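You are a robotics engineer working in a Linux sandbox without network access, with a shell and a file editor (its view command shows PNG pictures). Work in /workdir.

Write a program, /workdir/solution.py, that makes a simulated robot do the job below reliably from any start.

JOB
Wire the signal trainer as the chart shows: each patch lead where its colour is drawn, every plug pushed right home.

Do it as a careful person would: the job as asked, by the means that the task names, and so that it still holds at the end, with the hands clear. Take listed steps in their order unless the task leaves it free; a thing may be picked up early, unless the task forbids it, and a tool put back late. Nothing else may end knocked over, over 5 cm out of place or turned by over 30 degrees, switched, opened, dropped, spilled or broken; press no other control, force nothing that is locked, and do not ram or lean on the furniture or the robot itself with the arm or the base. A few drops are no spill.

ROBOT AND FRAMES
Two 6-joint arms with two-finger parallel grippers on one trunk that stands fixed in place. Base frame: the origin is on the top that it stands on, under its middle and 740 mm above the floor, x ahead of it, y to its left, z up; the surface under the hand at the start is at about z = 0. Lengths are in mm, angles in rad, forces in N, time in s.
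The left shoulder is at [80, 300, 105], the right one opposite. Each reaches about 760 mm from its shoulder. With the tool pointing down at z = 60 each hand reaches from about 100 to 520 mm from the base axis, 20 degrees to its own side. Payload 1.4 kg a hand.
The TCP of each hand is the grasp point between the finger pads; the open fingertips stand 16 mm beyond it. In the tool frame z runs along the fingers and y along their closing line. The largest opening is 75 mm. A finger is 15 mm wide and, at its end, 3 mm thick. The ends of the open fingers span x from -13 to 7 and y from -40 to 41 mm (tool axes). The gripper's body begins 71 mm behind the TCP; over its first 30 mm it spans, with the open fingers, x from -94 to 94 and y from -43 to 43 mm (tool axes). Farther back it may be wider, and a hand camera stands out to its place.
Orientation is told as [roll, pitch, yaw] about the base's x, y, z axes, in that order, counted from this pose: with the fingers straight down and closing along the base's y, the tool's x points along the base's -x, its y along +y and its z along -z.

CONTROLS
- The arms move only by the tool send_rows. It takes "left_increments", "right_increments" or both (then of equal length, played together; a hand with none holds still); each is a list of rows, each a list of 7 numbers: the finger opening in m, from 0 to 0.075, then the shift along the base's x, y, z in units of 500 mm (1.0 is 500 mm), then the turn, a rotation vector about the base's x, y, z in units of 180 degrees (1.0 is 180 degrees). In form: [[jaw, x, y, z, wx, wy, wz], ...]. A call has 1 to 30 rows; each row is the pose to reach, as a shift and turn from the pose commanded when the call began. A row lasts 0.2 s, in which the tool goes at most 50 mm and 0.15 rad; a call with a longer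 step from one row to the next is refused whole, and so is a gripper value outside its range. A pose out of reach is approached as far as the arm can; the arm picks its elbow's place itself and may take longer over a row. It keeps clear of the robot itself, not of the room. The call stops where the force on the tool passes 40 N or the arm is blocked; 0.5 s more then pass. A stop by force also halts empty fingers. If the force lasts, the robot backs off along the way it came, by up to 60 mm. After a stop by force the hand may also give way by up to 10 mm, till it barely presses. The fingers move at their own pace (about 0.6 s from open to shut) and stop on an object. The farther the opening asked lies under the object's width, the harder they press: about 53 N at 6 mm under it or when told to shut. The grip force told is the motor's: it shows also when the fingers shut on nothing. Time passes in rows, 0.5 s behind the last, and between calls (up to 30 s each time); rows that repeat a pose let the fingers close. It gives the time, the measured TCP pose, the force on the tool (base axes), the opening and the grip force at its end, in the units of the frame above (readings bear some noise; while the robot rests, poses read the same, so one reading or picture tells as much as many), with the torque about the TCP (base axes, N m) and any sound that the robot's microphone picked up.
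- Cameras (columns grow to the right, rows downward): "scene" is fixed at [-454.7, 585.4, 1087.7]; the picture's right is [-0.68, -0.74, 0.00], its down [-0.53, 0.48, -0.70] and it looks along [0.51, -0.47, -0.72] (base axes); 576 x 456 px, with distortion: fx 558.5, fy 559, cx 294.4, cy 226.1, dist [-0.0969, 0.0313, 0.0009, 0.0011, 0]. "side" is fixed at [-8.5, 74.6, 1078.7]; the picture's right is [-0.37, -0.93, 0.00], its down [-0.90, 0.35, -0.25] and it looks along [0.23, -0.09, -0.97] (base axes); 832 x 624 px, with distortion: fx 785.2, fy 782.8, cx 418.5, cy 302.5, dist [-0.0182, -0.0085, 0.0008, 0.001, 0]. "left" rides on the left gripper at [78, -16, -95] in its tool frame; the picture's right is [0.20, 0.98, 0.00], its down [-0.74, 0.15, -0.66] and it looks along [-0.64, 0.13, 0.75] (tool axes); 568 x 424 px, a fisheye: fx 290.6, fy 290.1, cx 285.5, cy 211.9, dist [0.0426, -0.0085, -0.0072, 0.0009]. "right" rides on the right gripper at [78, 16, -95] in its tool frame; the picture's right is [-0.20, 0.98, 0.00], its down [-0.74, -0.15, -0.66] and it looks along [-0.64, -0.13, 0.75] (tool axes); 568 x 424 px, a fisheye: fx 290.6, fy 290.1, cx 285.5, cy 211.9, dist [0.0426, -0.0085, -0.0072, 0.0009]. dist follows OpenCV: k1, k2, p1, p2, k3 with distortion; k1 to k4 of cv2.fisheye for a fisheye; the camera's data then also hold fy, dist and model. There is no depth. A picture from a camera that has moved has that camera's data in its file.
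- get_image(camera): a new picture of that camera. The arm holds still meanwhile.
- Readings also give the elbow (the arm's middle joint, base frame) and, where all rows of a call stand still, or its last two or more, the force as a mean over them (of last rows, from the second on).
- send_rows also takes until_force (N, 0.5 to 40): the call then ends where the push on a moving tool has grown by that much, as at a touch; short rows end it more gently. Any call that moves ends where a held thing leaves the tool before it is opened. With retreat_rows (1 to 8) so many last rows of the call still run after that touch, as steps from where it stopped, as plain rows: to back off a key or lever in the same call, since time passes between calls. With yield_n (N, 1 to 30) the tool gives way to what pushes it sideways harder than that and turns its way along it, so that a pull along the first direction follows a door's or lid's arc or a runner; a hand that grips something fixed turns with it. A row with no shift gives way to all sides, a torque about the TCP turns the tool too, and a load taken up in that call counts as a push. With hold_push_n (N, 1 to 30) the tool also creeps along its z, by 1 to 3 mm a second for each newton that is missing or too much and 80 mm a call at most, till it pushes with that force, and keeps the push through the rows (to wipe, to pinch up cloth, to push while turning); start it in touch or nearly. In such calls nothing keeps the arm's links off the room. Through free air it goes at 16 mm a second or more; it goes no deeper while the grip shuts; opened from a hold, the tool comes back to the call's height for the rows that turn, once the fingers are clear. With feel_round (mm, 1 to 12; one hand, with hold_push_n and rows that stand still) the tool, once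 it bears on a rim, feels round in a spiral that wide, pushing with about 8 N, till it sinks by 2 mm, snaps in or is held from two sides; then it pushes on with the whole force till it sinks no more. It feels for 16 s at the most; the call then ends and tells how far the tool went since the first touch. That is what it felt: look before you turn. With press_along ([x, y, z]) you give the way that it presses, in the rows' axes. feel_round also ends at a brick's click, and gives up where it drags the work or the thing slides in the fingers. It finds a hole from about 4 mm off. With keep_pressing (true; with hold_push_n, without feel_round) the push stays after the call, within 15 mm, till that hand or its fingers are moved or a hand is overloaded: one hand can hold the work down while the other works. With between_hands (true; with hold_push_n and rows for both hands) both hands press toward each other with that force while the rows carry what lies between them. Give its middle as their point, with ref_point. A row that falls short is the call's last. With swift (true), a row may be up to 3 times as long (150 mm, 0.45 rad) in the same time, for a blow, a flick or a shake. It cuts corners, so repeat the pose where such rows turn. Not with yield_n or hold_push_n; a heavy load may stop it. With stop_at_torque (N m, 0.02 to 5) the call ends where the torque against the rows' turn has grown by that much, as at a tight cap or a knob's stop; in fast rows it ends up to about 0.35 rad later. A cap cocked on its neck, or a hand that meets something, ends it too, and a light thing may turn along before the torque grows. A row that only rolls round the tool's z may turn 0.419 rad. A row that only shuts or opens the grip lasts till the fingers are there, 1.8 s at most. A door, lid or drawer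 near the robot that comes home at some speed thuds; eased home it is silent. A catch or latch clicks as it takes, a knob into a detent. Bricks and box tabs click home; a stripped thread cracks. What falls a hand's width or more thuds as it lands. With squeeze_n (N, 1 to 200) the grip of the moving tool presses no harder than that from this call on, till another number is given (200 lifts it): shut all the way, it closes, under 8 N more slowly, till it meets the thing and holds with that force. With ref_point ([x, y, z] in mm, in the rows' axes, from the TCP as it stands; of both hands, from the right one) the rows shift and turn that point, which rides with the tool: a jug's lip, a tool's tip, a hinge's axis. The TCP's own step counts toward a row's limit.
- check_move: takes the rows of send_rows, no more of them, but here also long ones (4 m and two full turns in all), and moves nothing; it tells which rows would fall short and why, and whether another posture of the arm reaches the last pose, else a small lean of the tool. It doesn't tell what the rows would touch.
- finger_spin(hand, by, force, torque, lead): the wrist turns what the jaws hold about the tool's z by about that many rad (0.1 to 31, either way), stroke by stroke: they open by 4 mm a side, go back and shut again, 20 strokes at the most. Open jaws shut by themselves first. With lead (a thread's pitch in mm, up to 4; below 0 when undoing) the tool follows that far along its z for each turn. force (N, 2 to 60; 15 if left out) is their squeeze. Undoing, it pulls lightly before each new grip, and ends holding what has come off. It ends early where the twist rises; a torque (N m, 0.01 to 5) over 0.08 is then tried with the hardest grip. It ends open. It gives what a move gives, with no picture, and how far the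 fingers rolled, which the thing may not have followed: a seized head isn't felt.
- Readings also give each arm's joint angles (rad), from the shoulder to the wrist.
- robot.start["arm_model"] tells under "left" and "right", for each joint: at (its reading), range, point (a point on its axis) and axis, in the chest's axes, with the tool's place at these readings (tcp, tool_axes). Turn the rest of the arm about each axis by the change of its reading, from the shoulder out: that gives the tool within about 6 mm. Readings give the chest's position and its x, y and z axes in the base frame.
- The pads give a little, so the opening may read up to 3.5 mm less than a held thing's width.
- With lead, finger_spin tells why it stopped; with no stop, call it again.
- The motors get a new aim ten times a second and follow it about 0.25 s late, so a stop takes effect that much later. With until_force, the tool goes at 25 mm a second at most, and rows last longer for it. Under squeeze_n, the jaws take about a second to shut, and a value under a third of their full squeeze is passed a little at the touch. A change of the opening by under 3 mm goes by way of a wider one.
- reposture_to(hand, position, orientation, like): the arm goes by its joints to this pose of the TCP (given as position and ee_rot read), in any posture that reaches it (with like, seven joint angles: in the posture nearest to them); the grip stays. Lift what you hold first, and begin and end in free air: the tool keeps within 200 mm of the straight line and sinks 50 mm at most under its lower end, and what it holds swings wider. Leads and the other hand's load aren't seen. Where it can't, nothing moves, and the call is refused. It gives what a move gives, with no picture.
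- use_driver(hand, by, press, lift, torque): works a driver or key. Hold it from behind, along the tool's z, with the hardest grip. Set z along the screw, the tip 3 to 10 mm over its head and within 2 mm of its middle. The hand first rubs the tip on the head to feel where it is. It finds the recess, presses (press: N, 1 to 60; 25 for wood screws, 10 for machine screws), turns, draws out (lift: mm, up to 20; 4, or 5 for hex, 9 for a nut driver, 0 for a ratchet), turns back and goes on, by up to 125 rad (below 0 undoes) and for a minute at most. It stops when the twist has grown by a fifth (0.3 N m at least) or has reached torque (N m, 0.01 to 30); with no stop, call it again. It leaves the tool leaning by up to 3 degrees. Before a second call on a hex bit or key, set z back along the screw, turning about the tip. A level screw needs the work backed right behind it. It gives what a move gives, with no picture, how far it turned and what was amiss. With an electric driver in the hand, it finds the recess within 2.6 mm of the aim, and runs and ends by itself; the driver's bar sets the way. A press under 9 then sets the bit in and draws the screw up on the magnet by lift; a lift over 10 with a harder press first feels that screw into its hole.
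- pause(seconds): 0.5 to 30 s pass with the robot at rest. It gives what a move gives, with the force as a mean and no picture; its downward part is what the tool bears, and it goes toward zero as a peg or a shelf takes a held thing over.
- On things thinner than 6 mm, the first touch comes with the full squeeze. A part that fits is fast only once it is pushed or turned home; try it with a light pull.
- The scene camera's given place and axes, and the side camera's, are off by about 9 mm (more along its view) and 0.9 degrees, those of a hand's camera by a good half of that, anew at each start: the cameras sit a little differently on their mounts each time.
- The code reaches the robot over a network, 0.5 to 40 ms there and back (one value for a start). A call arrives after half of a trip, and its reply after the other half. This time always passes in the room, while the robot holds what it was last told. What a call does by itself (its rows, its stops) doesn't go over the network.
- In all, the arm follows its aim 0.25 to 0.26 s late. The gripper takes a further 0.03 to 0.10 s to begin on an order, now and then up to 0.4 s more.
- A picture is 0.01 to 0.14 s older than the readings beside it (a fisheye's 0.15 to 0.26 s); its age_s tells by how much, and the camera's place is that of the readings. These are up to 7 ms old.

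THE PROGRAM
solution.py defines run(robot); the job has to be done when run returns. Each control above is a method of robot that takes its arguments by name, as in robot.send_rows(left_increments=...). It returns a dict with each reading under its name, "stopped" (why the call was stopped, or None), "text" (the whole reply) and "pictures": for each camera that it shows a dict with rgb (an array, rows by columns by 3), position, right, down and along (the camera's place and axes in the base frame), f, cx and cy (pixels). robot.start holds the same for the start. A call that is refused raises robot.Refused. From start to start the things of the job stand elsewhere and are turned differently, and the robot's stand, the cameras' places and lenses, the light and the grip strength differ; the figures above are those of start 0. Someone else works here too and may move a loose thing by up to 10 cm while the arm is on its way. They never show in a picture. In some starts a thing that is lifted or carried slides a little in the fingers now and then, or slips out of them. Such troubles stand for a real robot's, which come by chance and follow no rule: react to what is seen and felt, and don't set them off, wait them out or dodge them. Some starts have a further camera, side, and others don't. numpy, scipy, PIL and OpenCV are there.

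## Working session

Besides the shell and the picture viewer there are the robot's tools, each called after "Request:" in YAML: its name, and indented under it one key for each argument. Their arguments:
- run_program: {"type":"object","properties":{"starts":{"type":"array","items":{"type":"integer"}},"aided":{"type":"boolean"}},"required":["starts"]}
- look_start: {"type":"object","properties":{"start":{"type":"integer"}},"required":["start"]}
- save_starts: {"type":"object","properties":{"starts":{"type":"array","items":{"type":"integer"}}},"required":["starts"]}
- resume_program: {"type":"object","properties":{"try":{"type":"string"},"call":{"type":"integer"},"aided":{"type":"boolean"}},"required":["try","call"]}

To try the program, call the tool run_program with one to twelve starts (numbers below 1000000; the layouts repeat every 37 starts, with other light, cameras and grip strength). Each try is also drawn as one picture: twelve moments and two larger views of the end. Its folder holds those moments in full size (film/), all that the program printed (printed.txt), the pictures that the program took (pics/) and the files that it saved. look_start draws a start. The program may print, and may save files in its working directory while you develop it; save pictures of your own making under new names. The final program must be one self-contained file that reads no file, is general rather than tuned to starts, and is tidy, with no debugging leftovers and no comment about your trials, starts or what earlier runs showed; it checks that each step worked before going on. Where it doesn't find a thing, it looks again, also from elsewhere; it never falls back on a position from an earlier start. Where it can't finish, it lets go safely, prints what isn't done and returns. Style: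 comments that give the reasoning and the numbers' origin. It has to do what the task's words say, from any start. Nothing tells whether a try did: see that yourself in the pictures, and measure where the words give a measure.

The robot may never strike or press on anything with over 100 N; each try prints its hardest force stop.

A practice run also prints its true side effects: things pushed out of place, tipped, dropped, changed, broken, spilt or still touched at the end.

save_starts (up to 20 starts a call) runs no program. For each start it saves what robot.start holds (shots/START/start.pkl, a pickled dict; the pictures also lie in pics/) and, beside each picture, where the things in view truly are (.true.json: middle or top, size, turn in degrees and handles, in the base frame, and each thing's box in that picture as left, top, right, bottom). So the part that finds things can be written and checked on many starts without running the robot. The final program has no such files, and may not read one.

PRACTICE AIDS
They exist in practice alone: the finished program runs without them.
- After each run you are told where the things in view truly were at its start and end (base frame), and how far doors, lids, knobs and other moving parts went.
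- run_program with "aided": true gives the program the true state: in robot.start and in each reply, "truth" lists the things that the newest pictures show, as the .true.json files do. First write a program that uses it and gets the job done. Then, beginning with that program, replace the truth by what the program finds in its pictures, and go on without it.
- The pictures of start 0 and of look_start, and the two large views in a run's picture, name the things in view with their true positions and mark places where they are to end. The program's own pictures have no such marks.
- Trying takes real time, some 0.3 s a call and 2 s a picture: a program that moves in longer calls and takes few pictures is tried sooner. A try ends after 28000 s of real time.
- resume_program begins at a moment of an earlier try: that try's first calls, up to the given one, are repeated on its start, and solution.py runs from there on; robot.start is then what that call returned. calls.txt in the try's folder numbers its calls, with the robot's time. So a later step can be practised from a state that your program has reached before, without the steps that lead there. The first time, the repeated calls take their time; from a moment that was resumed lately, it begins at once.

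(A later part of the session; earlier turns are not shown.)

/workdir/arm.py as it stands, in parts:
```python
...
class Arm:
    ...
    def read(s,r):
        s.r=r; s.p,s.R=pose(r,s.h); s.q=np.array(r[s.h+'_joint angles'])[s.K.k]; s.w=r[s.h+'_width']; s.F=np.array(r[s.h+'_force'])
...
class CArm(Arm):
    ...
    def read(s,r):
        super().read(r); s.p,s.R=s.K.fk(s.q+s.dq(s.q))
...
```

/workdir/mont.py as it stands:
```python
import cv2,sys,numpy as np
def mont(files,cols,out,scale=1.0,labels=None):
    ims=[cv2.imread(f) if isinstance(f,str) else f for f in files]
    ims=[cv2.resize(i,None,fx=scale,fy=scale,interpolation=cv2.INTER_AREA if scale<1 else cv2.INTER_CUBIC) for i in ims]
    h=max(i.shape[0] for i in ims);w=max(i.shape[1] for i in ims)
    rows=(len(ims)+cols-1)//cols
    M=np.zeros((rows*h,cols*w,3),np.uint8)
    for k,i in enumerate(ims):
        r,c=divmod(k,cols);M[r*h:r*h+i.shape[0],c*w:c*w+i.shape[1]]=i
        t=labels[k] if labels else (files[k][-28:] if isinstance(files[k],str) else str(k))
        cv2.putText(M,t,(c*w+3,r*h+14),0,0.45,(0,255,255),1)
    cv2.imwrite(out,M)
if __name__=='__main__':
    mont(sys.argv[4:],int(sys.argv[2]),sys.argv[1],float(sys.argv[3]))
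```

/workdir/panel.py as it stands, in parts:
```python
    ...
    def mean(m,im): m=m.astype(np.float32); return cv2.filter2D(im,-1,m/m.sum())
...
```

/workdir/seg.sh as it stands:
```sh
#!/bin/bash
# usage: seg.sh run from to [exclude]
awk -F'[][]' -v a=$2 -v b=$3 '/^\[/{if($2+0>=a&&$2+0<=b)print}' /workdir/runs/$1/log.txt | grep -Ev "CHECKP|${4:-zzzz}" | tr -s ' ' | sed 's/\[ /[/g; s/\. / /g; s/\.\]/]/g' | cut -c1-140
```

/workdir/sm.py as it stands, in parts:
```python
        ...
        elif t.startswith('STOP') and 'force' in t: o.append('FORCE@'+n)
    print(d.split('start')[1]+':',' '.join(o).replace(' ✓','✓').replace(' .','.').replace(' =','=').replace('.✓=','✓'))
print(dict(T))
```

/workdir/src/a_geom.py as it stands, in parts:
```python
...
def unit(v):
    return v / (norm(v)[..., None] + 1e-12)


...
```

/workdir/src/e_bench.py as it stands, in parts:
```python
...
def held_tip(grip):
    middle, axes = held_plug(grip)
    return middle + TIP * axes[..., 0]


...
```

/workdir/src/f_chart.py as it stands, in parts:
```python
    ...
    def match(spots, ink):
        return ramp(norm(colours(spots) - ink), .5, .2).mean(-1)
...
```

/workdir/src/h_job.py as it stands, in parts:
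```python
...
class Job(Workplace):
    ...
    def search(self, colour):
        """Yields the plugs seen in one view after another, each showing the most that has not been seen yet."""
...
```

```bash
cd /workdir && python3 - <<'E'
import re
s=open('sm.py').read()
s=s.replace("    print(d.split('start')[1]+':',' '.join(o)","    o=re.sub(r'(SNAG@\\d+)((?: SNAG@\\d+| UNHOOK \\d)+)',lambda m:m.group(1)+'+%d'%m.group(2).count('SNAG'),' '.join(o)).split(' ')\n    print(d.split('start')[1]+':',' '.join(o)")
open('sm.py','w').write(s)
E
python3 t46.py 037 | cut -c1-230; cat src/d_plug.py | sed -n 1,120p
```

```text
0 yellow3@211 |2>7 s1✓P |12>14✓P |12>14✓>>18P |5>6 s8 |7>14✓ !red plug @393
1 green11@53 |6>6 s6>>7 z75 s14 |6>6 s6>>8 z75 s20 |6>6 s3>>8 z75 s19 |7>8>>9 z75 s3>>36 z56 !slipped f@187
1 green11@200 |4>5 s4>>8 z75 s3>>36 z59 !slipped f@265
1 green11@310 |6>7 s9 |5>5 s6✓>>23
1 green2@397 |11>24>>30 z60 s24 |24>29>>32 z59 s16 |7>23>>31 z60 s24 |9>25>>34 z59 s27 |25>32>>34 z59 s24 |17>31>>34 z59 s22 !did not g@576
1 green2@613 |2>2 s16 |5>13✓
1 yellow3@818 |9>23>>27 z61 s14 |11>21>>25 z61 s17 |18>22>>24 z63 s25 |8>23>>28 z59 s18 |1>1 |10>22>>32 z59 s23 |5>20>>33 z59 s28 !did not g@1009
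1 red0@1121 |6>6 s2>>10 z75 s6>>38 z58 !slipped f@1182
2 green11@48 |4>5 s3>>8 z75 s16 |5>6 s5>>8 z75 s22 |5>6 s4>>9 z75 s7 |6>6 s1>>9 z75 s2>>26 z56 !slipped f@195
2 yellow8@328 |4>4 s2>>6 z75 s5>>35 z56 !slipped f@385
2 yellow8@398 |4>6 s3>>17✓ !yellow pl@517
2 red10@826 |6>7 s3>>8 z75 s10 |6>7 s15 |4>4 s9 |3>9✓
2 red0@923 |6>7 s21 |5>5 s11 |8>13✓
2 blue9@994 |4>4 s4>>6 z75 s6>>5 z64 |14>18>>31 z57 s5>>36 z58 |10>21>>24 z67 s10 |18>21>>24 z68 s18 |10>20>>23 z69 s15 |16>22>>25 z68 s14 !did not g@1182
2 blue9@1204 |4>5 s3>>8 z75 s11 |4>5 s4>>9 z75 s8 |5>5 s2>>9 z75 s3>>40 z63 !slipped f@1321
4 green2@138 |4>5 s1>>7 z75 s4>>7 z75 |7>9>>16 z66 s1✓>>21
4 black7@603 |4>4 s3>>10 z? s12 |3>4 s16 |8✓>17 !rs missed@698
4 white12@852 |2>2 s4>>8 z75 s3>>36 z57 !slipped f@916
4 white12@930 |8>13✓ !white plu@1054
5 green11@49 |6>6 s2>>7 z75 s12 |6>13>>16 z66 s2✓
5 green2@140 |3>4 s19 |5>12✓P |2>3 s2✓
5 yellow8@478 |-12>-14 |-10>-10 |0>1 |0>0 |4>6 s5>>14 z60 s5>>9 z60 !slipped f@591
5 red0@605 |4>6 s10 |3>4 s7 |7>14✓
5 red10@679 |-0>-0 |2>2 s18 |5>10✓>>21
5 blue9@758 |2>3 s5>>6 z75 s18 |3>4 s9 |2>3 s4>>3 z75 s7>>21 z58 !slipped f@859
5 blue9@873 |9>14✓ !blue plug@987
8 blue6@444 |-3>-3 |8>12✓
8 black13@545 |7>8>>11 z? s4>>12 z? |8>9>>11 z? s4>>11 z? |8>8>>12 z? s6>>11 z? |12>13>>17 z? s3>>18 z? |8>9>>10 z? s14 |9>10>>14 z? s8 !did not g@748
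8 black13@925 |10>14>>15 z? s8 |8>12>>12 z? s8 |10>11>>11 z? s10 |10>12>>12 z? s7 |8>12>>12 z? s6>>15 z? |8>15>>16 z? s7 !did not g@1109
9 green2@73 |4>5 s9 |6>14✓
9 yellow3@184 |7>13>>18 z62 s3>>18 z62 |6>12>>18 z63 s3>>18 z63 |2>2 |5>12>>18 z62 s3>>18 z62 |3>10>>16 z63 s3>>19 z62 |6>13✓
9 blue6@547 |7>8>>10 z75 s30 |7>7 s16 |5>5 s14 |8>13>>17 z65 s3✓
9 black7@656 |3>4 s15 |2>2 s11 |1>2 s13 |11>12✓
11 green11@27 |2>2 |6>12✓
11 blue6@404 |6>6 s3>>8 z75 s3>>31 z56 !slipped f@488
11 black13@667 |6>7 s2>>11 z? s3>>39 z? !slipped f@734
11 black13@762 |4>4 s2>>6 z75 s3>>35 z68 !slipped f@826
18 green11@51 |6>7 s10 |4>5 s10 |3>4 s7✓
18 red10@483 |12>15>>19 z62 s2>>21 z62 |3>4 s15 |9>14✓>>22
18 blue9@581 |5>5 s11 |3>4 s5>>18 z66 s3>>19 z64 |6>12>>18 z63 s2>>17 z65 |7>13>>18 z63 s3>>19 z63 |3>4 s11 |3>4 s13 |11>14✓
18 blue9@1047 |-14>8>>20 z60 s3>>22 z60 |-2>0 |-0>2 |-1>1 |1>4 s3>>14 z60 s4>>9 z60 !slipped f@1204
18 black7@1218 |5>5 s5>>6 z? s12 |6>6 s6>>8 z? s3>>26 z? !slipped f@1306
18 black7@1325 |5>6 s3>>7 z? s19 |6>6 s5>>8 z? s19 |6>7 s10 |8>14>>17 z? s3✓
19 white5@666 |3>4 s6>>7 z75 s4>>39 z74 !slipped f@735
24 green2@80 |4>4 s2✓P |4>4 s2>>23 z62 s2✓P |3>4 s12 |3>4 s2✓P |3>3 s3>>9 z75 s3>>15 z66 |6>12✓
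24 red0@463 |6>7 s9 |8>14✓
24 white12@808 |5>5 s2>>8 z75 s13 |10>16>>22 z65 s2✓
24 white5@901 |4>4 s3>>9 z75 s2>>34 z62 !slipped f@963
25 yellow3@285 |0>1 |5>9✓
25 red10@344 |5>5 s5>>11 z75 s2>>38 z57 !slipped f@403
25 red10@416 |6>11✓P |2>2 s5>>3 z75 s6>>31 z63 !slipped f@509
25 red10@615 |0>1 |1>2 |0>1 |8>12✓ !lug lies @706
25 blue6@874 |5>6 s12 |7>14✓ !rs came d@947
25 black7@1033 |6>13✓ !rs came d@1104
25 white5@1219 |5>11✓>>20 !lug lies @1270


# ---------------------------------------------------------------- seeing plugs

# A plug's frame lies in the middle of its square body, x toward the pin's tip.
HALF_BODY = np.array([13., 6., 6.])
ROUNDING = 1.5
TIP = 30.
# Shares of red, green and blue under white balance, and how far from them a pixel may lie.
HUES = {'red': ((.66, .18, .16), .36), 'yellow': ((.485, .40, .115), .26),
        'blue': ((.175, .29, .535), .22), 'green': ((.215, .49, .295), .16),
        'white': ((.333, .333, .333), .055), 'black': ((.333, .333, .333), .15)}
TABLE_HUE = np.array([.30, .366, .334])


def smooth(image, sigma):
    return cv2.GaussianBlur(image, (0, 0), sigma)


def ramp(x, zero, one):
    return np.clip((x - zero) / (one - zero), 0, 1)


def colour_layers(view, colour):
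    """Layers: how well a pixel fits a lead's colour, then its shade and two hue measures."""
    rgb = smooth(view.rgb.astype(np.float32), .6) / view.arm.white.astype(np.float32) + 1.5
    hue, shade = rgb / rgb.sum(-1, keepdims=True), np.log(rgb.mean(-1))
    centre, reach = HUES[colour]
    fits = ramp(norm(hue - centre), reach, .3 * reach)
    if colour in ('white', 'black'):
        # Shade is judged against the table nearby, which evens out shadows and exposure.
        table = (norm(hue - TABLE_HUE) < .022)[::4, ::4].astype(np.float32)
        usual = (shade[::4, ::4] * table).sum() / table.sum() if table.sum() > 200 else np.percentile(shade, 85) - .5
        level = (smooth(shade[::4, ::4] * table, 5) + .02 * usual) / (smooth(table, 5) + .02)
        above = shade - cv2.resize(level, shade.shape[::-1])
        if colour == 'white':
            fits = fits * ramp(above, -.25, .2)
        else:                           # a deep shadow is as dark as the plug, but it is still green
            grey = ramp(hue[..., 1], TABLE_HUE[1], 1 / 3)
            fits = fits * ramp(above, 0, -.4) * ramp(grey - .55 * above, .6, 1.05)
    return np.dstack([fits, shade / .4, (hue[..., 1] - hue[..., 0]) / .066,
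                      (hue[..., 1] - hue[..., 2]) / .1]).astype(np.float32)


class Clutter:
    """Tells for points of the table or the panel how plainly a lead covers them in all of some views."""

    def __init__(self, bench, views):
        self.bench, self.maps = bench, []
        for view in views:
            fits = np.array([colour_layers(view, colour)[..., 0] for colour in HUES]) * view.sight
            self.maps.append((view, np.dstack([fits.max(0), fits[:4].max(0)])))     # the panel is white and black

    def __call__(self, points):
        floor = self.bench.floor(points)
        points = points * [1, 1, 0] + (floor[..., None] + 6) * UP
        covered = np.min([ramp(sample(fits, view.project(points)), .3, .7) for view, fits in self.maps], 0)
        return np.where(floor > 0, covered[..., 1], covered[..., 0])


def plug_axes(x):
    """x: middle (3), bearing of the pin, its dip, roll about it."""
    return turn(2, x[..., 3]) @ turn(1, x[..., 4]) @ turn(0, x[..., 5])


def plug_fit(view, layers, middle, axes, blur, shows=lambda points: 1.):
    """(support, length) of the outlines of plugs at many poses: support / length is 1 at best.

    The outline of the body and the sleeve behind it must part the lead's colour from other
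    colours; the bare pin must differ from what lies beside it and beyond its tip. Only what
    `shows` past the fingers counts.
    """
    ray = unit(middle - view.t)[:, None]
    edges = inv(axes)
    across = np.cross(ray, edges)
    seen, across = norm(across), unit(across)
    corner = (np.sign(across @ axes) * (1 - np.eye(3)) * (HALF_BODY - ROUNDING)) @ edges + ROUNDING * across
    which = [0] * 5 + [1, 1, 2, 2]
    along = edges[:, which] * np.array([-10, -5, 0, 5, 10, -3.3, 3.3, -3.3, 3.3])[:, None]
    axis, side = edges[:, :1], across[:, :1]
    along = np.concatenate([along, axis * np.array([-16., -19.5, -25.])[:, None]], 1)
    rim = np.concatenate([corner[:, which], side * np.array([3.7, 2.8, 1.8])[:, None]], 1)
    out = across[:, which + [0] * 3]
    depth = np.minimum(blur, np.r_[[9.] * 9, 3.7, 2.8, 1.8])[:, None]
    points = middle[:, None] + np.array([[along + s * (rim + d * out) for s in (1, -1)] for d in (-depth, blur)])
    inside, outside = sample(layers, view.project(points))[..., 0]
    weight = seen[:, which + [0] * 3] * np.r_[[5.] * 9, 3, 3, 3] * shows(points[0]) * np.ones_like(inside)
    support, length = ((inside - outside) * weight).sum((0, 2)), weight.sum((0, 2))

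    onward = np.cross(side, ray)
    pin = axis * np.array([19., 22.5, 26., TIP - 1])[:, None]
    pin[:, 3:] -= onward * (blur - .6)
    beyond = axis * (TIP - 1) + onward * (blur + 1)
    points = np.concatenate([pin - .7 * side, pin + .7 * side, pin - (2.5 + blur) * side,
                             pin + (2.5 + blur) * side, beyond], 1)
    f = sample(layers, view.project(middle[:, None] + points))[..., 1:]
    f, beyond = f[:, :16].reshape(-1, 4, 4, 3), f[:, 16]

    def differs(a, b):
        return np.tanh(norm(a - b))
    stands_out = (np.minimum(differs(f[:, :2], f[:, 2:3]), differs(f[:, :2], f[:, 3:])).mean(1)
                  * ramp(norm(f[:, :2, :, 1:]).mean(1), 2., 1.))
    ends = np.minimum(differs(beyond, f[:, 2, 3]), differs(beyond, f[:, 3, 3]))
    # Seen from behind, the body hides the pin's root, or all of it.
    clear = (np.array([19., 22.5, 26., TIP - 1]) - HALF_BODY[0]) * seen[:, :1] - 6 * (ray * axis).sum(-1)
    weight = np.array([6., 6., 6., 12.]) * ramp(clear, 0, 1.5) * shows(middle[:, None] + pin)
    return support + (stands_out * weight).sum(1) - ends * weight[:, 3], length + weight.sum(1)


def reversed_by(view, layers, middle, axis):
    """0 to 1: how much more plainly a cable runs on from the plug's tip than from its rear."""
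    ray = unit(middle - view.t)
    side = unit(np.cross(ray, axis))
    angle = np.arange(-60, 61, 10)[:, None, None] * DEG
    along, across = (np.cos(a) * np.cross(side, ray) + np.sin(a) * side for a in (angle, angle + np.pi / 2))
    line = TIP * axis + along * np.array([4., 8, 12, 16])[:, None]
    on, left, right = (sample(layers, view.project(middle + np.array([line + d * across, -line - d * across])))[..., 0]
                       for d in (0, 4, -4))
    tip, rear = (on - np.maximum(left, right)).mean(-1).max(-1)
    return np.clip(tip - rear, 0, 1)
```

```bash
cd /workdir && ./seg.sh 037_start1 425 475 "stroke|travel" | head -60; grep -n "COLLAR\|^SOCKETS\|^PIN\|^PAD\|GRIP_BACK" src/*.py | head -20
```

```text
[425] hover [-1.4 -0 -11.7] side 90.5 wound, spare [-234.2 74.4]
[426] held [5.1 0.8 16.4] 16 -> [5.1 0.8 16.4] 16 sc -3 far 24@-59 w 10.8 truth [-12.5 -4.6 12.6] 85
[426] sight 2 tip-hole [-2.9 1.2 9.5] mouth-kin [0.5 -0.1 -1.2]
[433] peck 1.3 [-3.4 4.4 -10.7] [-5.6 2.7 -0.6]
[434] press 10 [-13.4 10.5 -24.5] [1.5 -0.9 3.3] 
[435] press 12 [-14 10.8 -27.7] [8.2 -5 12.1] 
[436] press 14 [-14.2 11 -28.2] [6.7 -4.8 14 ] 
[437] press 16 [-14 11.3 -28.7] [2.4 -1.2 14.4] 
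[438] press 18 [-14.3 10.5 -29.4] [2.9 -1.1 15.8] 
[439] press 20 [-14.5 10.6 -29.8] [3.3 -2.3 18.2] 
[441] STUCK (np.float64(60.0), 70)
[444] sway 24.3
[445] pull 6.0 15.6 [-1.7 1 -4.7]
[446] pull 10.0 -2.6 [-0.5 1.1 -4.5]
[446] == STIR 18
[452] held [5.1 0.8 16.4] 16 -> [5 0.6 17.4] 17 sc 11 far 19@-59 w 10.8 truth [-12.3 -4.6 12 ] 91
[452] sight 2 tip-hole [1.9 -1.5 19.1] mouth-kin [-0.3 -0.1 -1.8]
[459] peck 2.0 [-6.2 4.5 -23.6] [-6.9 4.5 -1.3]
[460] press 10 [-7.9 5.3 -29 ] [6.3 -3.9 10.8] 
[461] press 12 [-8.8 4.9 -30 ] [0 -1 11.3] 
[462] press 14 [-9 4.8 -30.5] [2.1 -0.9 14.1] 
[463] press 16 [-8.3 5.5 -30.8] [2.3 -0.9 17 ] 
[464] press 18 [-8.8 5.1 -31.2] [3.9 -2.7 19.3] 
[465] press 20 [-8.8 4.9 -31.6] [-0.1 -0.3 19.4] 
[467] STUCK (np.float64(59.0), 71)
[470] sway 16.3
[471] pull 6.0 12.27 [-5.7 5.2 -3.9]
[472] pull 10.0 -16.24 [-7 4.9 -3.7]
[472] == STIR 26
src/c_panel.py:10:SOCKETS = np.array([[0, 122.5 - 35 * i, TOP] for i in range(8)]
src/c_panel.py:15:COLLARS = 'rggyyykkrkrkrk'
src/c_panel.py:16:COLLAR_RADIUS = 7.1
src/c_panel.py:18:COLLAR_TINTS = {'r': (.13, .7, .7), 'g': (.72, .36, .6), 'y': (.02, .2, .98), 'k': (.58, .58, .58)}
src/c_panel.py:35:            for k, v in COLLAR_TINTS.items()}
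src/c_panel.py:46:        total = sum(np.roll(maps[k], -s[:2], (0, 1)) for s, k in zip(shifts, COLLARS))
src/c_panel.py:68:    radii = COLLAR_RADIUS + np.arange(-span - 1, span + 1.01, .25)
src/c_panel.py:75:    rim = radii[4:-4][inner] + .25 * np.clip(.5 * (a - c) / (a - 2 * b + c - 1e-9), -1, 1) - COLLAR_RADIUS
src/c_panel.py:96:    for i, k in enumerate(COLLARS):
src/d_plug.py:177:COLLAR_HEIGHT = 1.3
src/d_plug.py:188:    others = [layers[c][..., 0] for c in ('red', 'green', 'yellow', 'blue') if c != colour and c[0] != COLLARS[socket]]
src/d_plug.py:196:            + (COLLAR_HEIGHT + ROUNDING + RISES)[:, None, None, None] * UP)
src/e_bench.py:6:PAD = np.array([1., 0., 11.])       # middle of the fingertips' pads, in the tool frame
src/e_bench.py:7:PIN = TIP - HALF_BODY[0]
src/e_bench.py:10:GRIP_BACK = 5.                      # gripped so far behind its middle, a plug ends well between the pads
src/e_bench.py:250:        p, R, cost = self.straddles(arm, plug, opening, -GRIP_BACK, way, lean, roll, skew)
src/h_job.py:639:            body, grip = (COLLAR_HEIGHT + HALF_BODY[0]) * UP, PAD + GRIP_BACK * vec(np.sin(slant), 0, np.cos(slant))
```

```bash
cd /workdir && nproc && cat > t47.py <<'E'
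import glob,re,sys,numpy as np,collections
# first estimate of the tip over the socket against the grip measured when home
from dev import *
R=collections.defaultdict(list); S=[]
for run in sys.argv[1:]:
  for d in sorted(glob.glob(f'runs/{run}_start*')):
    first=None; L=open(d+'/log.txt').read().split('\n'); hover=False
    for l in L:
        m=re.match(r'\[(\d+)\] *(.*)',l)
        if not m: continue
        n,t=m.groups(); V=[np.array(x.split(),float) for x in re.findall(r'\[([-\d\. ]+)\]',t)]
        if t.startswith('== PLAN'): colour=t.split()[2]; hand=t.split()[4]; first=None; hover=False; ok=True; pecks=[]
        elif t.startswith('hover'): hover=True
        elif t.startswith('held') and hover and first is None:
            g=re.search(r'-> \[([^\]]+)\] (-?\d+) sc (-?\d+)',t); first=np.r_[np.array(g.group(1).split(),float),float(g.group(2))*DEG]; sc=int(g.group(3))
        elif t.startswith('peck'): pecks.append(-V[0][2])
        elif t.startswith(('STUCK','== S','== PROUD')): ok=False
        elif t.startswith('HOME') and first is not None and ok:
            g=np.r_[V[0],float(re.search(r'\] (-?\d+) side',t).group(1))*DEG]
            cam=vec(78,16 if hand=='right' else -16,-95); ray=unit(held_tip(g)-cam); e=held_tip(first)-held_tip(g)
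            side=unit(np.cross(ray,[0,1,0]))
            R[colour].append((e@ray,e@side,e[1],(first[3]-g[3])/DEG,len(pecks),pecks[0],sc)); S.append((d,n,colour)+R[colour][-1])
            first=None
for c,v in R.items():
    v=np.array(v); print(c,len(v),'mean',v.mean(0).round(1),'sd',v.std(0).round(1))
v=np.vstack([np.array(v) for v in R.values()])
for k in (1,2,3): w=v[np.minimum(v[:,4],3)==k]; print(k,len(w),w.mean(0).round(1),w.std(0).round(1))
print(np.percentile(v[:,0],[2,10,25,50,75,90,98]))
for lo in range(-6,9,1):
    w=v[(v[:,0]>=lo)&(v[:,0]<lo+1)]
    if len(w): print(lo,len(w),'hit first %.2f'%(w[:,4]==1).mean(), 'miss depth',w[w[:,4]>1,5].round(0)[:14])
pickle.dump(S,open('firsts.pkl','wb'))
E
python3 t47.py 036 037
```

```text
2
green 37 mean [ 1.6  1.  -0.3  1.2  1.5  5.1 48.8] sd [2.  0.5 0.7 2.  0.5 2.8 9.3]
yellow 36 mean [ 0.4  0.5  0.   2.3  1.2  6.  49.4] sd [ 2.1  1.   0.6  3.   0.4  3.5 11.2]
blue 29 mean [ 1.5  1.  -0.5  1.   1.4  5.5 53.2] sd [ 2.3  0.4  1.   1.2  0.6  2.9 10.5]
red 30 mean [ 2.3  1.   0.3  1.7  1.6  6.4 48.4] sd [ 2.8  0.7  0.9  1.8  0.7  2.4 12.1]
black 19 mean [ 1.5  0.8 -0.3  1.8  1.4  6.8 28. ] sd [ 1.6  1.5  0.5  1.8  0.5  2.7 13.8]
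white 7 mean [-0.4  0.6  0.2  1.3  1.   6.4  4.3] sd [ 0.9  0.5  0.7  0.7  0.   2.7 18.8]
1 103 [ 0.5  0.8 -0.1  1.6  1.   7.  43.1] [ 1.5  0.8  0.7  1.2  0.   2.8 17.5]
2 49 [ 2.8  1.  -0.2  1.7  2.   3.8 48.5] [ 2.7  1.   0.9  3.3  0.   1.9 12.5]
3 6 [ 3.7  1.3  0.3  0.5  3.   4.1 54.5] [ 3.2  0.8  1.1  1.9  0.   2.4 15.2]
[-2.7 -1.3 -0.2  1.3  2.8  4.5  6.4]
-6 2 hit first 0.00 miss depth [ 2. -3.]
-5 1 hit first 0.00 miss depth [-1.]
-3 5 hit first 0.60 miss depth [ 0. -0.]
-2 9 hit first 1.00 miss depth []
-1 33 hit first 1.00 miss depth []
0 19 hit first 0.89 miss depth [2. 2.]
1 32 hit first 0.75 miss depth [2. 3. 2. 2. 6. 2. 2. 4.]
2 23 hit first 0.52 miss depth [4. 2. 3. 3. 4. 3. 3. 3. 4. 4. 4.]
3 10 hit first 0.30 miss depth [4. 4. 5. 4. 5. 4. 3.]
4 12 hit first 0.08 miss depth [5. 6. 5. 6. 5. 5. 4. 5. 6. 6. 4.]
5 7 hit first 0.14 miss depth [5. 5. 6. 5. 5. 6.]
6 5 hit first 0.00 miss depth [6. 4. 6. 6. 6.]
```

```bash
cd /workdir && cat pz.py pf.py po.py | head -60; ./seg.sh 037_start0 236 350 "travel|press|pull|sway|mouth-kin|HOME|heard" | cut -c1-110
```

```text
from dev import *
import sys
# usage: pz.py run cols start:call[,call..]:socket ...  zoom about a socket
run,cols=sys.argv[1],int(sys.argv[2]); ims=[];L=[];C={}
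for a in sys.argv[3:]:
    s,ns,k=a.split(':')
    if s not in C: C[s]={r[0]:r for r in records(f'runs/{run}_start{s}') if r[1]=='view'}
    for n in map(int,ns.split(',')):
        n=max(j for j in C[s] if j<=n); r=C[s][n]; v=unslim(r[2]).within(r[3],turn(2,r[4]))
        ims.append(crop(v,v.project(SOCKETS[int(k)]+14*UP),1.5,90)[0][...,::-1].copy() if 0 else cv2.resize(crop(v,v.project(SOCKETS[int(k)]+14*UP),2,85)[0][...,::-1].copy(),(280,280))); L.append(f'{s}:{n}')
mont(ims,cols,'v/a.png',1,labels=L)
from dev import *
import sys
# usage: pf.py run cols scale start:call ...   whole hand views
run,cols,sc=sys.argv[1],int(sys.argv[2]),float(sys.argv[3]); ims=[];L=[];C={}
for a in sys.argv[4:]:
    s,n=a.split(':'); n=int(n)
    if s not in C: C[s]={r[0]:r[2] for r in records(f'runs/{run}_start{s}') if r[1]=='view'}
    n=max(k for k in C[s] if k<=n); v=C[s][n]
    ims.append(cv2.imdecode(v.rgb,1)[:,:,::-1].copy()); L.append(f'{s}:{n}'); print(a,'q',v.q*100)
mont(ims,cols,'v/a.png',sc,labels=L)
from dev import *
import sys,re
# usage: po.py run cols start:call ...  the outside pictures (side, scene) taken next after a call, about the hand
ims=[];L=[]
for a in sys.argv[3:]:
    s,n=a.split(':'); d=f'runs/{sys.argv[1]}_start{s}'
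    calls=[int(m.group(1)) for m in re.finditer(r'\[(\d+)\] outside',open(d+'/log.txt').read())]
    k=[i for i,c in enumerate(calls) if c>=int(n)][0]
    r=[r for r in records(d) if r[1]=='view' and r[0]<=calls[k]][-1]
    for cam in('side','scene'):
        F=sorted(glob.glob(f'{d}/pics/*_{cam}.png'),key=lambda f:int(f.split('/')[-1].split('_')[0]))[1:]
        if not F: continue
        j=json.load(open(F[k][:-3]+'json')); j['rgb']=cv2.imread(F[k]); v=View(j); R=150 if cam=='side' else 100
        ims.append(cv2.resize(crop(v,v.project(r[2].t*[1,1,.6]),1,R)[0],(350,350),interpolation=cv2.INTER_CUBIC)); L.append(f'{s}:{calls[k]}')
mont(ims,int(sys.argv[2]),'v/a.png',1,labels=L)
[238] hover [-2 1.2 1.2] side 103.59 wound, spare [16 144.8]
[239] held [5.9 0.6 17.1] 16 -> [4.8 0.9 16.3] 16 sc 59 far 59@18 w 10.8 truth [5.5 5.4 17 ] 16
[246] peck 2.16 [0.7 -2.6 -2 ] [-7.7 7.4 3 ]
[258] rises 3:2.8/62
[258] == PROUD yellow 3
[260] == STIR 18
[261] stroke [-10.8 -14.4 0 ] end [-2.2 -4.3 4.9] [3.3 -3.6 1.2]
[262] stroke [10.8 14.4 0 ] end [5.3 1.3 -0.4] [-4 5.2 -3.1]
[263] stroke [14.4 -10.8 0 ] end [4.6 -4.5 0.7] [9.8 -7.1 2.9]
[264] stroke [-14.4 10.8 0 ] end [-2.8 -1 11.2] [-7.6 6.3 -3.1]
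[266] held [4.8 0.9 16.3] 16 -> [5.7 0.9 16.3] 15 sc 49 far 49@14 w 10.8 truth [5.9 4.3 16.5] 16
[271] peck 0.44 [0.1 -1.5 -11.5] [-3.8 5.2 3.5]
[279] rises 3:2.0/58
[279] == PROUD yellow 3
[282] == STIR 26
[283] stroke [-3.8 22.7 0 ] end [-0.5 4 2.2] [-7.6 8.1 -3.8]
[284] stroke [4.3 -25.6 0 ] end [0.9 -6.2 -1.7] [7.6 -10 4.1]
[285] stroke [-25.6 -4.3 0 ] end [-2.8 -1.3 6.6] [-9.8 8.2 -4.9]
[286] stroke [25.6 4.3 0 ] end [6.5 2.4 -1.8] [10.8 -7.4 4.1]
[288] held [5.7 0.9 16.3] 15 -> [7 0.6 16.1] 11 sc 40 far 40@11 w 10.8 truth [6 5.1 15.8] 13
[291] peck 0.54 [0.4 -2.8 -12.1] [-7.3 9.9 -0.6]
[301] rises 3:1.5/58
[301] == PROUD yellow 3
[305] == STIR 36
[306] stroke [-22.7 28 0 ] end [-7.1 3.4 2.3] [-8.4 9 -5.6]
[307] left hand out of reach, approached as far as the arm can row 5 (row 5: joint 4 at its end (1 is at the s
[307] stroke [22.7 -28 0 ] end [7.8 -10.2 1.5] [-8.8 10.2 -3.9]
[308] stroke [-28 -22.7 0 ] end [-5 -3.9 -8.2] [-1.3 0.3 -1 ]
[309] stroke [28 22.7 0 ] end [6.4 4.5 -0.4] [8 -7.4 4.8]
[311] held [7 0.6 16.1] 11 -> [3.7 1.3 13 ] 16 sc 25 far 37@16 w 10.8 truth [4.2 4.9 10.5] 11
[318] peck 1.93 [-2.9 0.4 -5.1] [-0.1 -1.3 4.7]
[328] held [4.9 0.9 10.5] 16 -> [5.1 0.8 9.3] 12 sc 48 far 48@11 w 10.8 truth [5.9 5.4 9.8] 10
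[334] peck 0.3 [0.4 0.6 -7.4] [-6.8 8.3 1.7]
[342] rises 3:0.2/51
[342] == SEATED yellow 3
[344] left hand out of reach, approached as far as the arm can row 4 (row 4: joint 4 at its end (1 is at the s
[344] plans left P 2.5/12.1 left M 0.3/8.1
[347] == SNAG 6 7 [8 63 7 91 4 16] tcp [-32 50 118] F [13.5 -7.8 -2.1]
[349] outside
[350] == UNHOOK 0
```

```bash
cd /workdir && python3 pf.py 037 3 0.7 0:239 0:258 0:266 0:288 0:311 0:342 && cp v/a.png v/b.png && python3 po.py 037 4 0:347 0:361
```

```text
0:239 q [-79.2  68.5  90.9 137.3 172.7  47.5]
0:258 q [-78.8  67.1 107.4 121.4 173.7  47.6]
0:266 q [-78.2  64.9 101.3 127.6 174.4  48. ]
0:288 q [-79.   74.1  90.4 135.2 173.1  49.1]
0:311 q [-80.6  83.7  74.5 147.1 169.2  47.4]
0:342 q [-81.   78.4  92.3 134.7 170.3  47.8]
```

View /workdir/v/b.png

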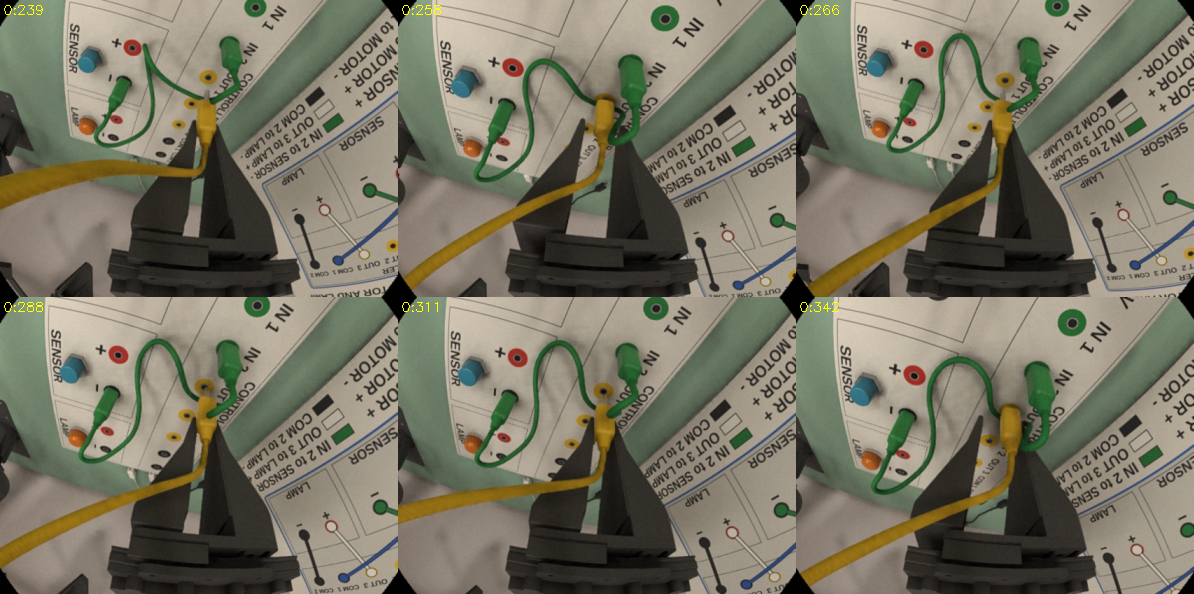

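View /workdir/v/a.png

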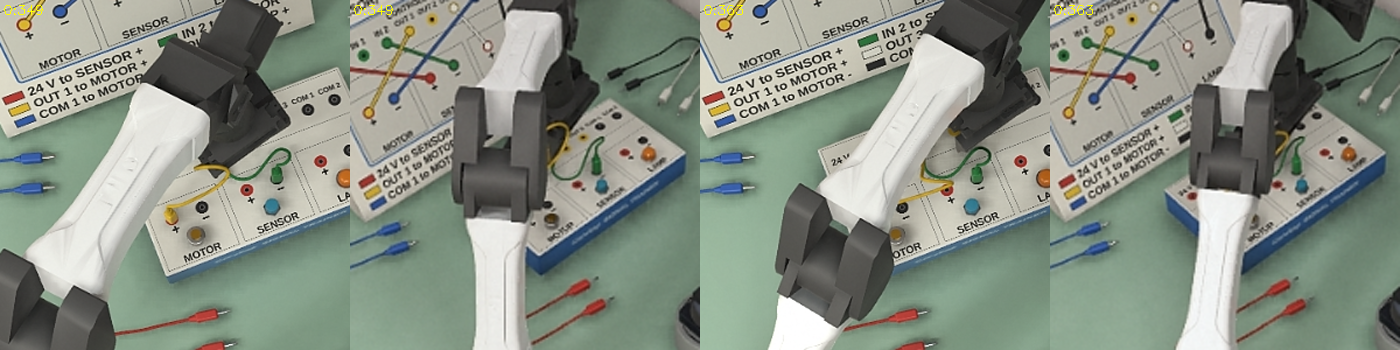

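```bash
cd /workdir && ./seg.sh 037_start0 342 392 "outside" | cut -c1-120; ./seg.sh 037_start0 2080 2095 | cut -c1-120 | tail -8; ls runs/037_start0/ | grep -v "png\|pkl"; ls runs/037_start0/film
```

```text
[342] rises 3:0.2/51
[342] == SEATED yellow 3
[344] left hand out of reach, approached as far as the arm can row 4 (row 4: joint 4 at its end (1 is at the shoulder); 
[344] plans left P 2.5/12.1 left M 0.3/8.1
[344] travel left spare -3 to [-216.2 107.9 58.1]
[347] == SNAG 6 7 [8 63 7 91 4 16] tcp [-32 50 118] F [13.5 -7.8 -2.1]
[350] == UNHOOK 0
[350] travel left spare -6 to [-9.9 -8.2 45.2]
[354] travel left spare -13 to [-216.2 107.9 58.1]
[354] travel left spare -13 to [-218.1 117.6 75.5]
[354] travel left spare -12 to [-219 120.4 61.5]
[354] travel left spare -13 to [-118.2 86.4 147.2]
[354] travel left spare -15 to [39 135 143]
[354] travel left spare -12 to [-31.4 61.6 143 ]
[354] travel left spare -13 to [-56.7 22.3 143 ]
[354] travel left spare -15 to [-188.8 -17.2 143 ]
[354] travel left spare -13 to [-73 63.5 143 ]
[354] travel left spare -12 to [-55.2 111.9 143 ]
[354] travel left spare -12 to [32.2 47.6 143 ]
[354] travel left spare -14 to [-173 -13.3 143 ]
[354] travel left spare -18 to [-70.5 381.3 228.3]
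[354] travel left spare -17 to [-97.3 492.5 193.4]
[354] travel left spare -18 to [-47 384.7 168.6]
[354] travel right way 1 to [-17 -141.7 149.6]
[357] right hand out of reach, approached as far as the arm can row 1 (row 1: the arm would meet the other arm; short by
[357] == SNAG 1 3 out of reach [152 183 54 41 15 99] tcp [-18 -189 190] F [-6 -3.5 -4.4]
[360] right hand out of reach, approached as far as the arm can row 1 (row 1: the arm would meet the other arm; short by
[360] travel right way 1 to [49.5 -100.1 142.9]
[361] right hand out of reach, approached as far as the arm can row 1 (row 1: the arm would meet the other arm; short by
[361] == SNAG 3 3 out of reach [58 128 125 2 77 212] tcp [-19 -189 190] F [-5 -4.7 -2.9]
[364] == UNHOOK 0
[364] travel right way 1 to [-32.1 -94.6 150 ]
[365] right hand out of reach, approached as far as the arm can row 1 (row 1: the arm would meet the other arm; short by
[365] == SNAG 2 2 out of reach [168 150 114 60 49 131] tcp [-13 -199 193] F [-1.5 -7.7 -0.6]
[368] travel right way 1 to [49.5 -100.1 142.9]
[369] right hand out of reach, approached as far as the arm can row 1 (row 1: the arm would meet the other arm; short by
[369] == SNAG 3 3 out of reach [32 125 121 -8 58 207] tcp [-19 -185 192] F [5 -5.5 6.2]
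[372] == UNHOOK 1
[372] travel right way 1 to [-32.1 -93 170 ]
[373] STOP stopped in row 4 (left hand): the arm was blocked (forearm on the other arm); th
[373] right hand out of reach, approached as far as the arm can row 3 (row 3: the arm would meet the other arm; short by
[373] == SNAG 2 2 stopped in row 4 (left hand): the arm was blocked (forearm on the other arm); the commanded pose is no
[376] travel right way 1 to [49.5 -100.1 142.9]
[377] right hand out of reach, approached as far as the arm can row 1 (row 1: the arm would meet the other arm; short by
[377] == SNAG 3 3 out of reach [49 127 124 -10 29 197] tcp [-20 -186 191] F [-2.4 -0.9 -2.5]
[380] == UNHOOK 2
[380] travel right way 1 to [3.8 -78.1 186 ]
[381] right hand out of reach, approached as far as the arm can row 1 (row 1: the arm would meet the other arm; short by
[381] == SNAG 2 2 out of reach [126 122 147 43 53 97] tcp [-10 -198 193] F [-5.9 -5.6 -4.6]
[384] travel right way 1 to [49.5 -100.1 142.9]
[385] right hand out of reach, approached as far as the arm can row 1 (row 1: the arm would meet the other arm; short by
[385] == SNAG 3 3 out of reach [43 123 128 -13 57 212] tcp [-13 -186 189] F [4.3 0 2.3]
[386] == UNHOOK 3
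[386] travel right way 1 to [8.8 -76.1 186 ]
[387] right hand out of reach, approached as far as the arm can row 1 (row 1: the arm would meet the other arm; short by
[388] travel right way 1 to [49.5 -100.1 142.9]
[389] right hand out of reach, approached as far as the arm can row 1 (row 1: the arm would meet the other arm; short by
[389] == SNAG 3 3 out of reach [44 122 120 8 68 203] tcp [-9 -187 190] F [3.5 -0.4 2.4]
[390] travel right way 1 to [-96.8 -137.5 149.6]
[392] right hand out of reach, approached as far as the arm can row 2 (row 2: the arm would meet the other arm; short by
[2087] right hand out of reach, approached as far as the arm can row 3 (row 3: the arm would meet the other arm; short b
[2087] == SNAG 2 2 out of reach [52 333 495 324 56 50] tcp [-83 38 177] F [-4 -4.4 -4.5]
[2088] travel right way 1 to [-189.4 59.3 142.9]
[2089] right hand out of reach, approached as far as the arm can row 3 (row 3: the arm would meet the other arm; short b
[2089] == SNAG 2 2 out of reach [78 67 107 130 42 17] tcp [-117 42 161] F [-1.6 -8.5 -5 ]
[2090] SETBACK no loose red plug was found
[2092] outside
[2095] == CAP 4
calls.txt
film
log.txt
pics
printed.txt
solution.py
00_0s.png
01_82s.png
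02_191s.png
03_376s.png
04_592s.png
05_674s.png
06_829s.png
07_1101s.png
08_1479s.png
09_1818s.png
10_2024s.png
11_2240s.png
```

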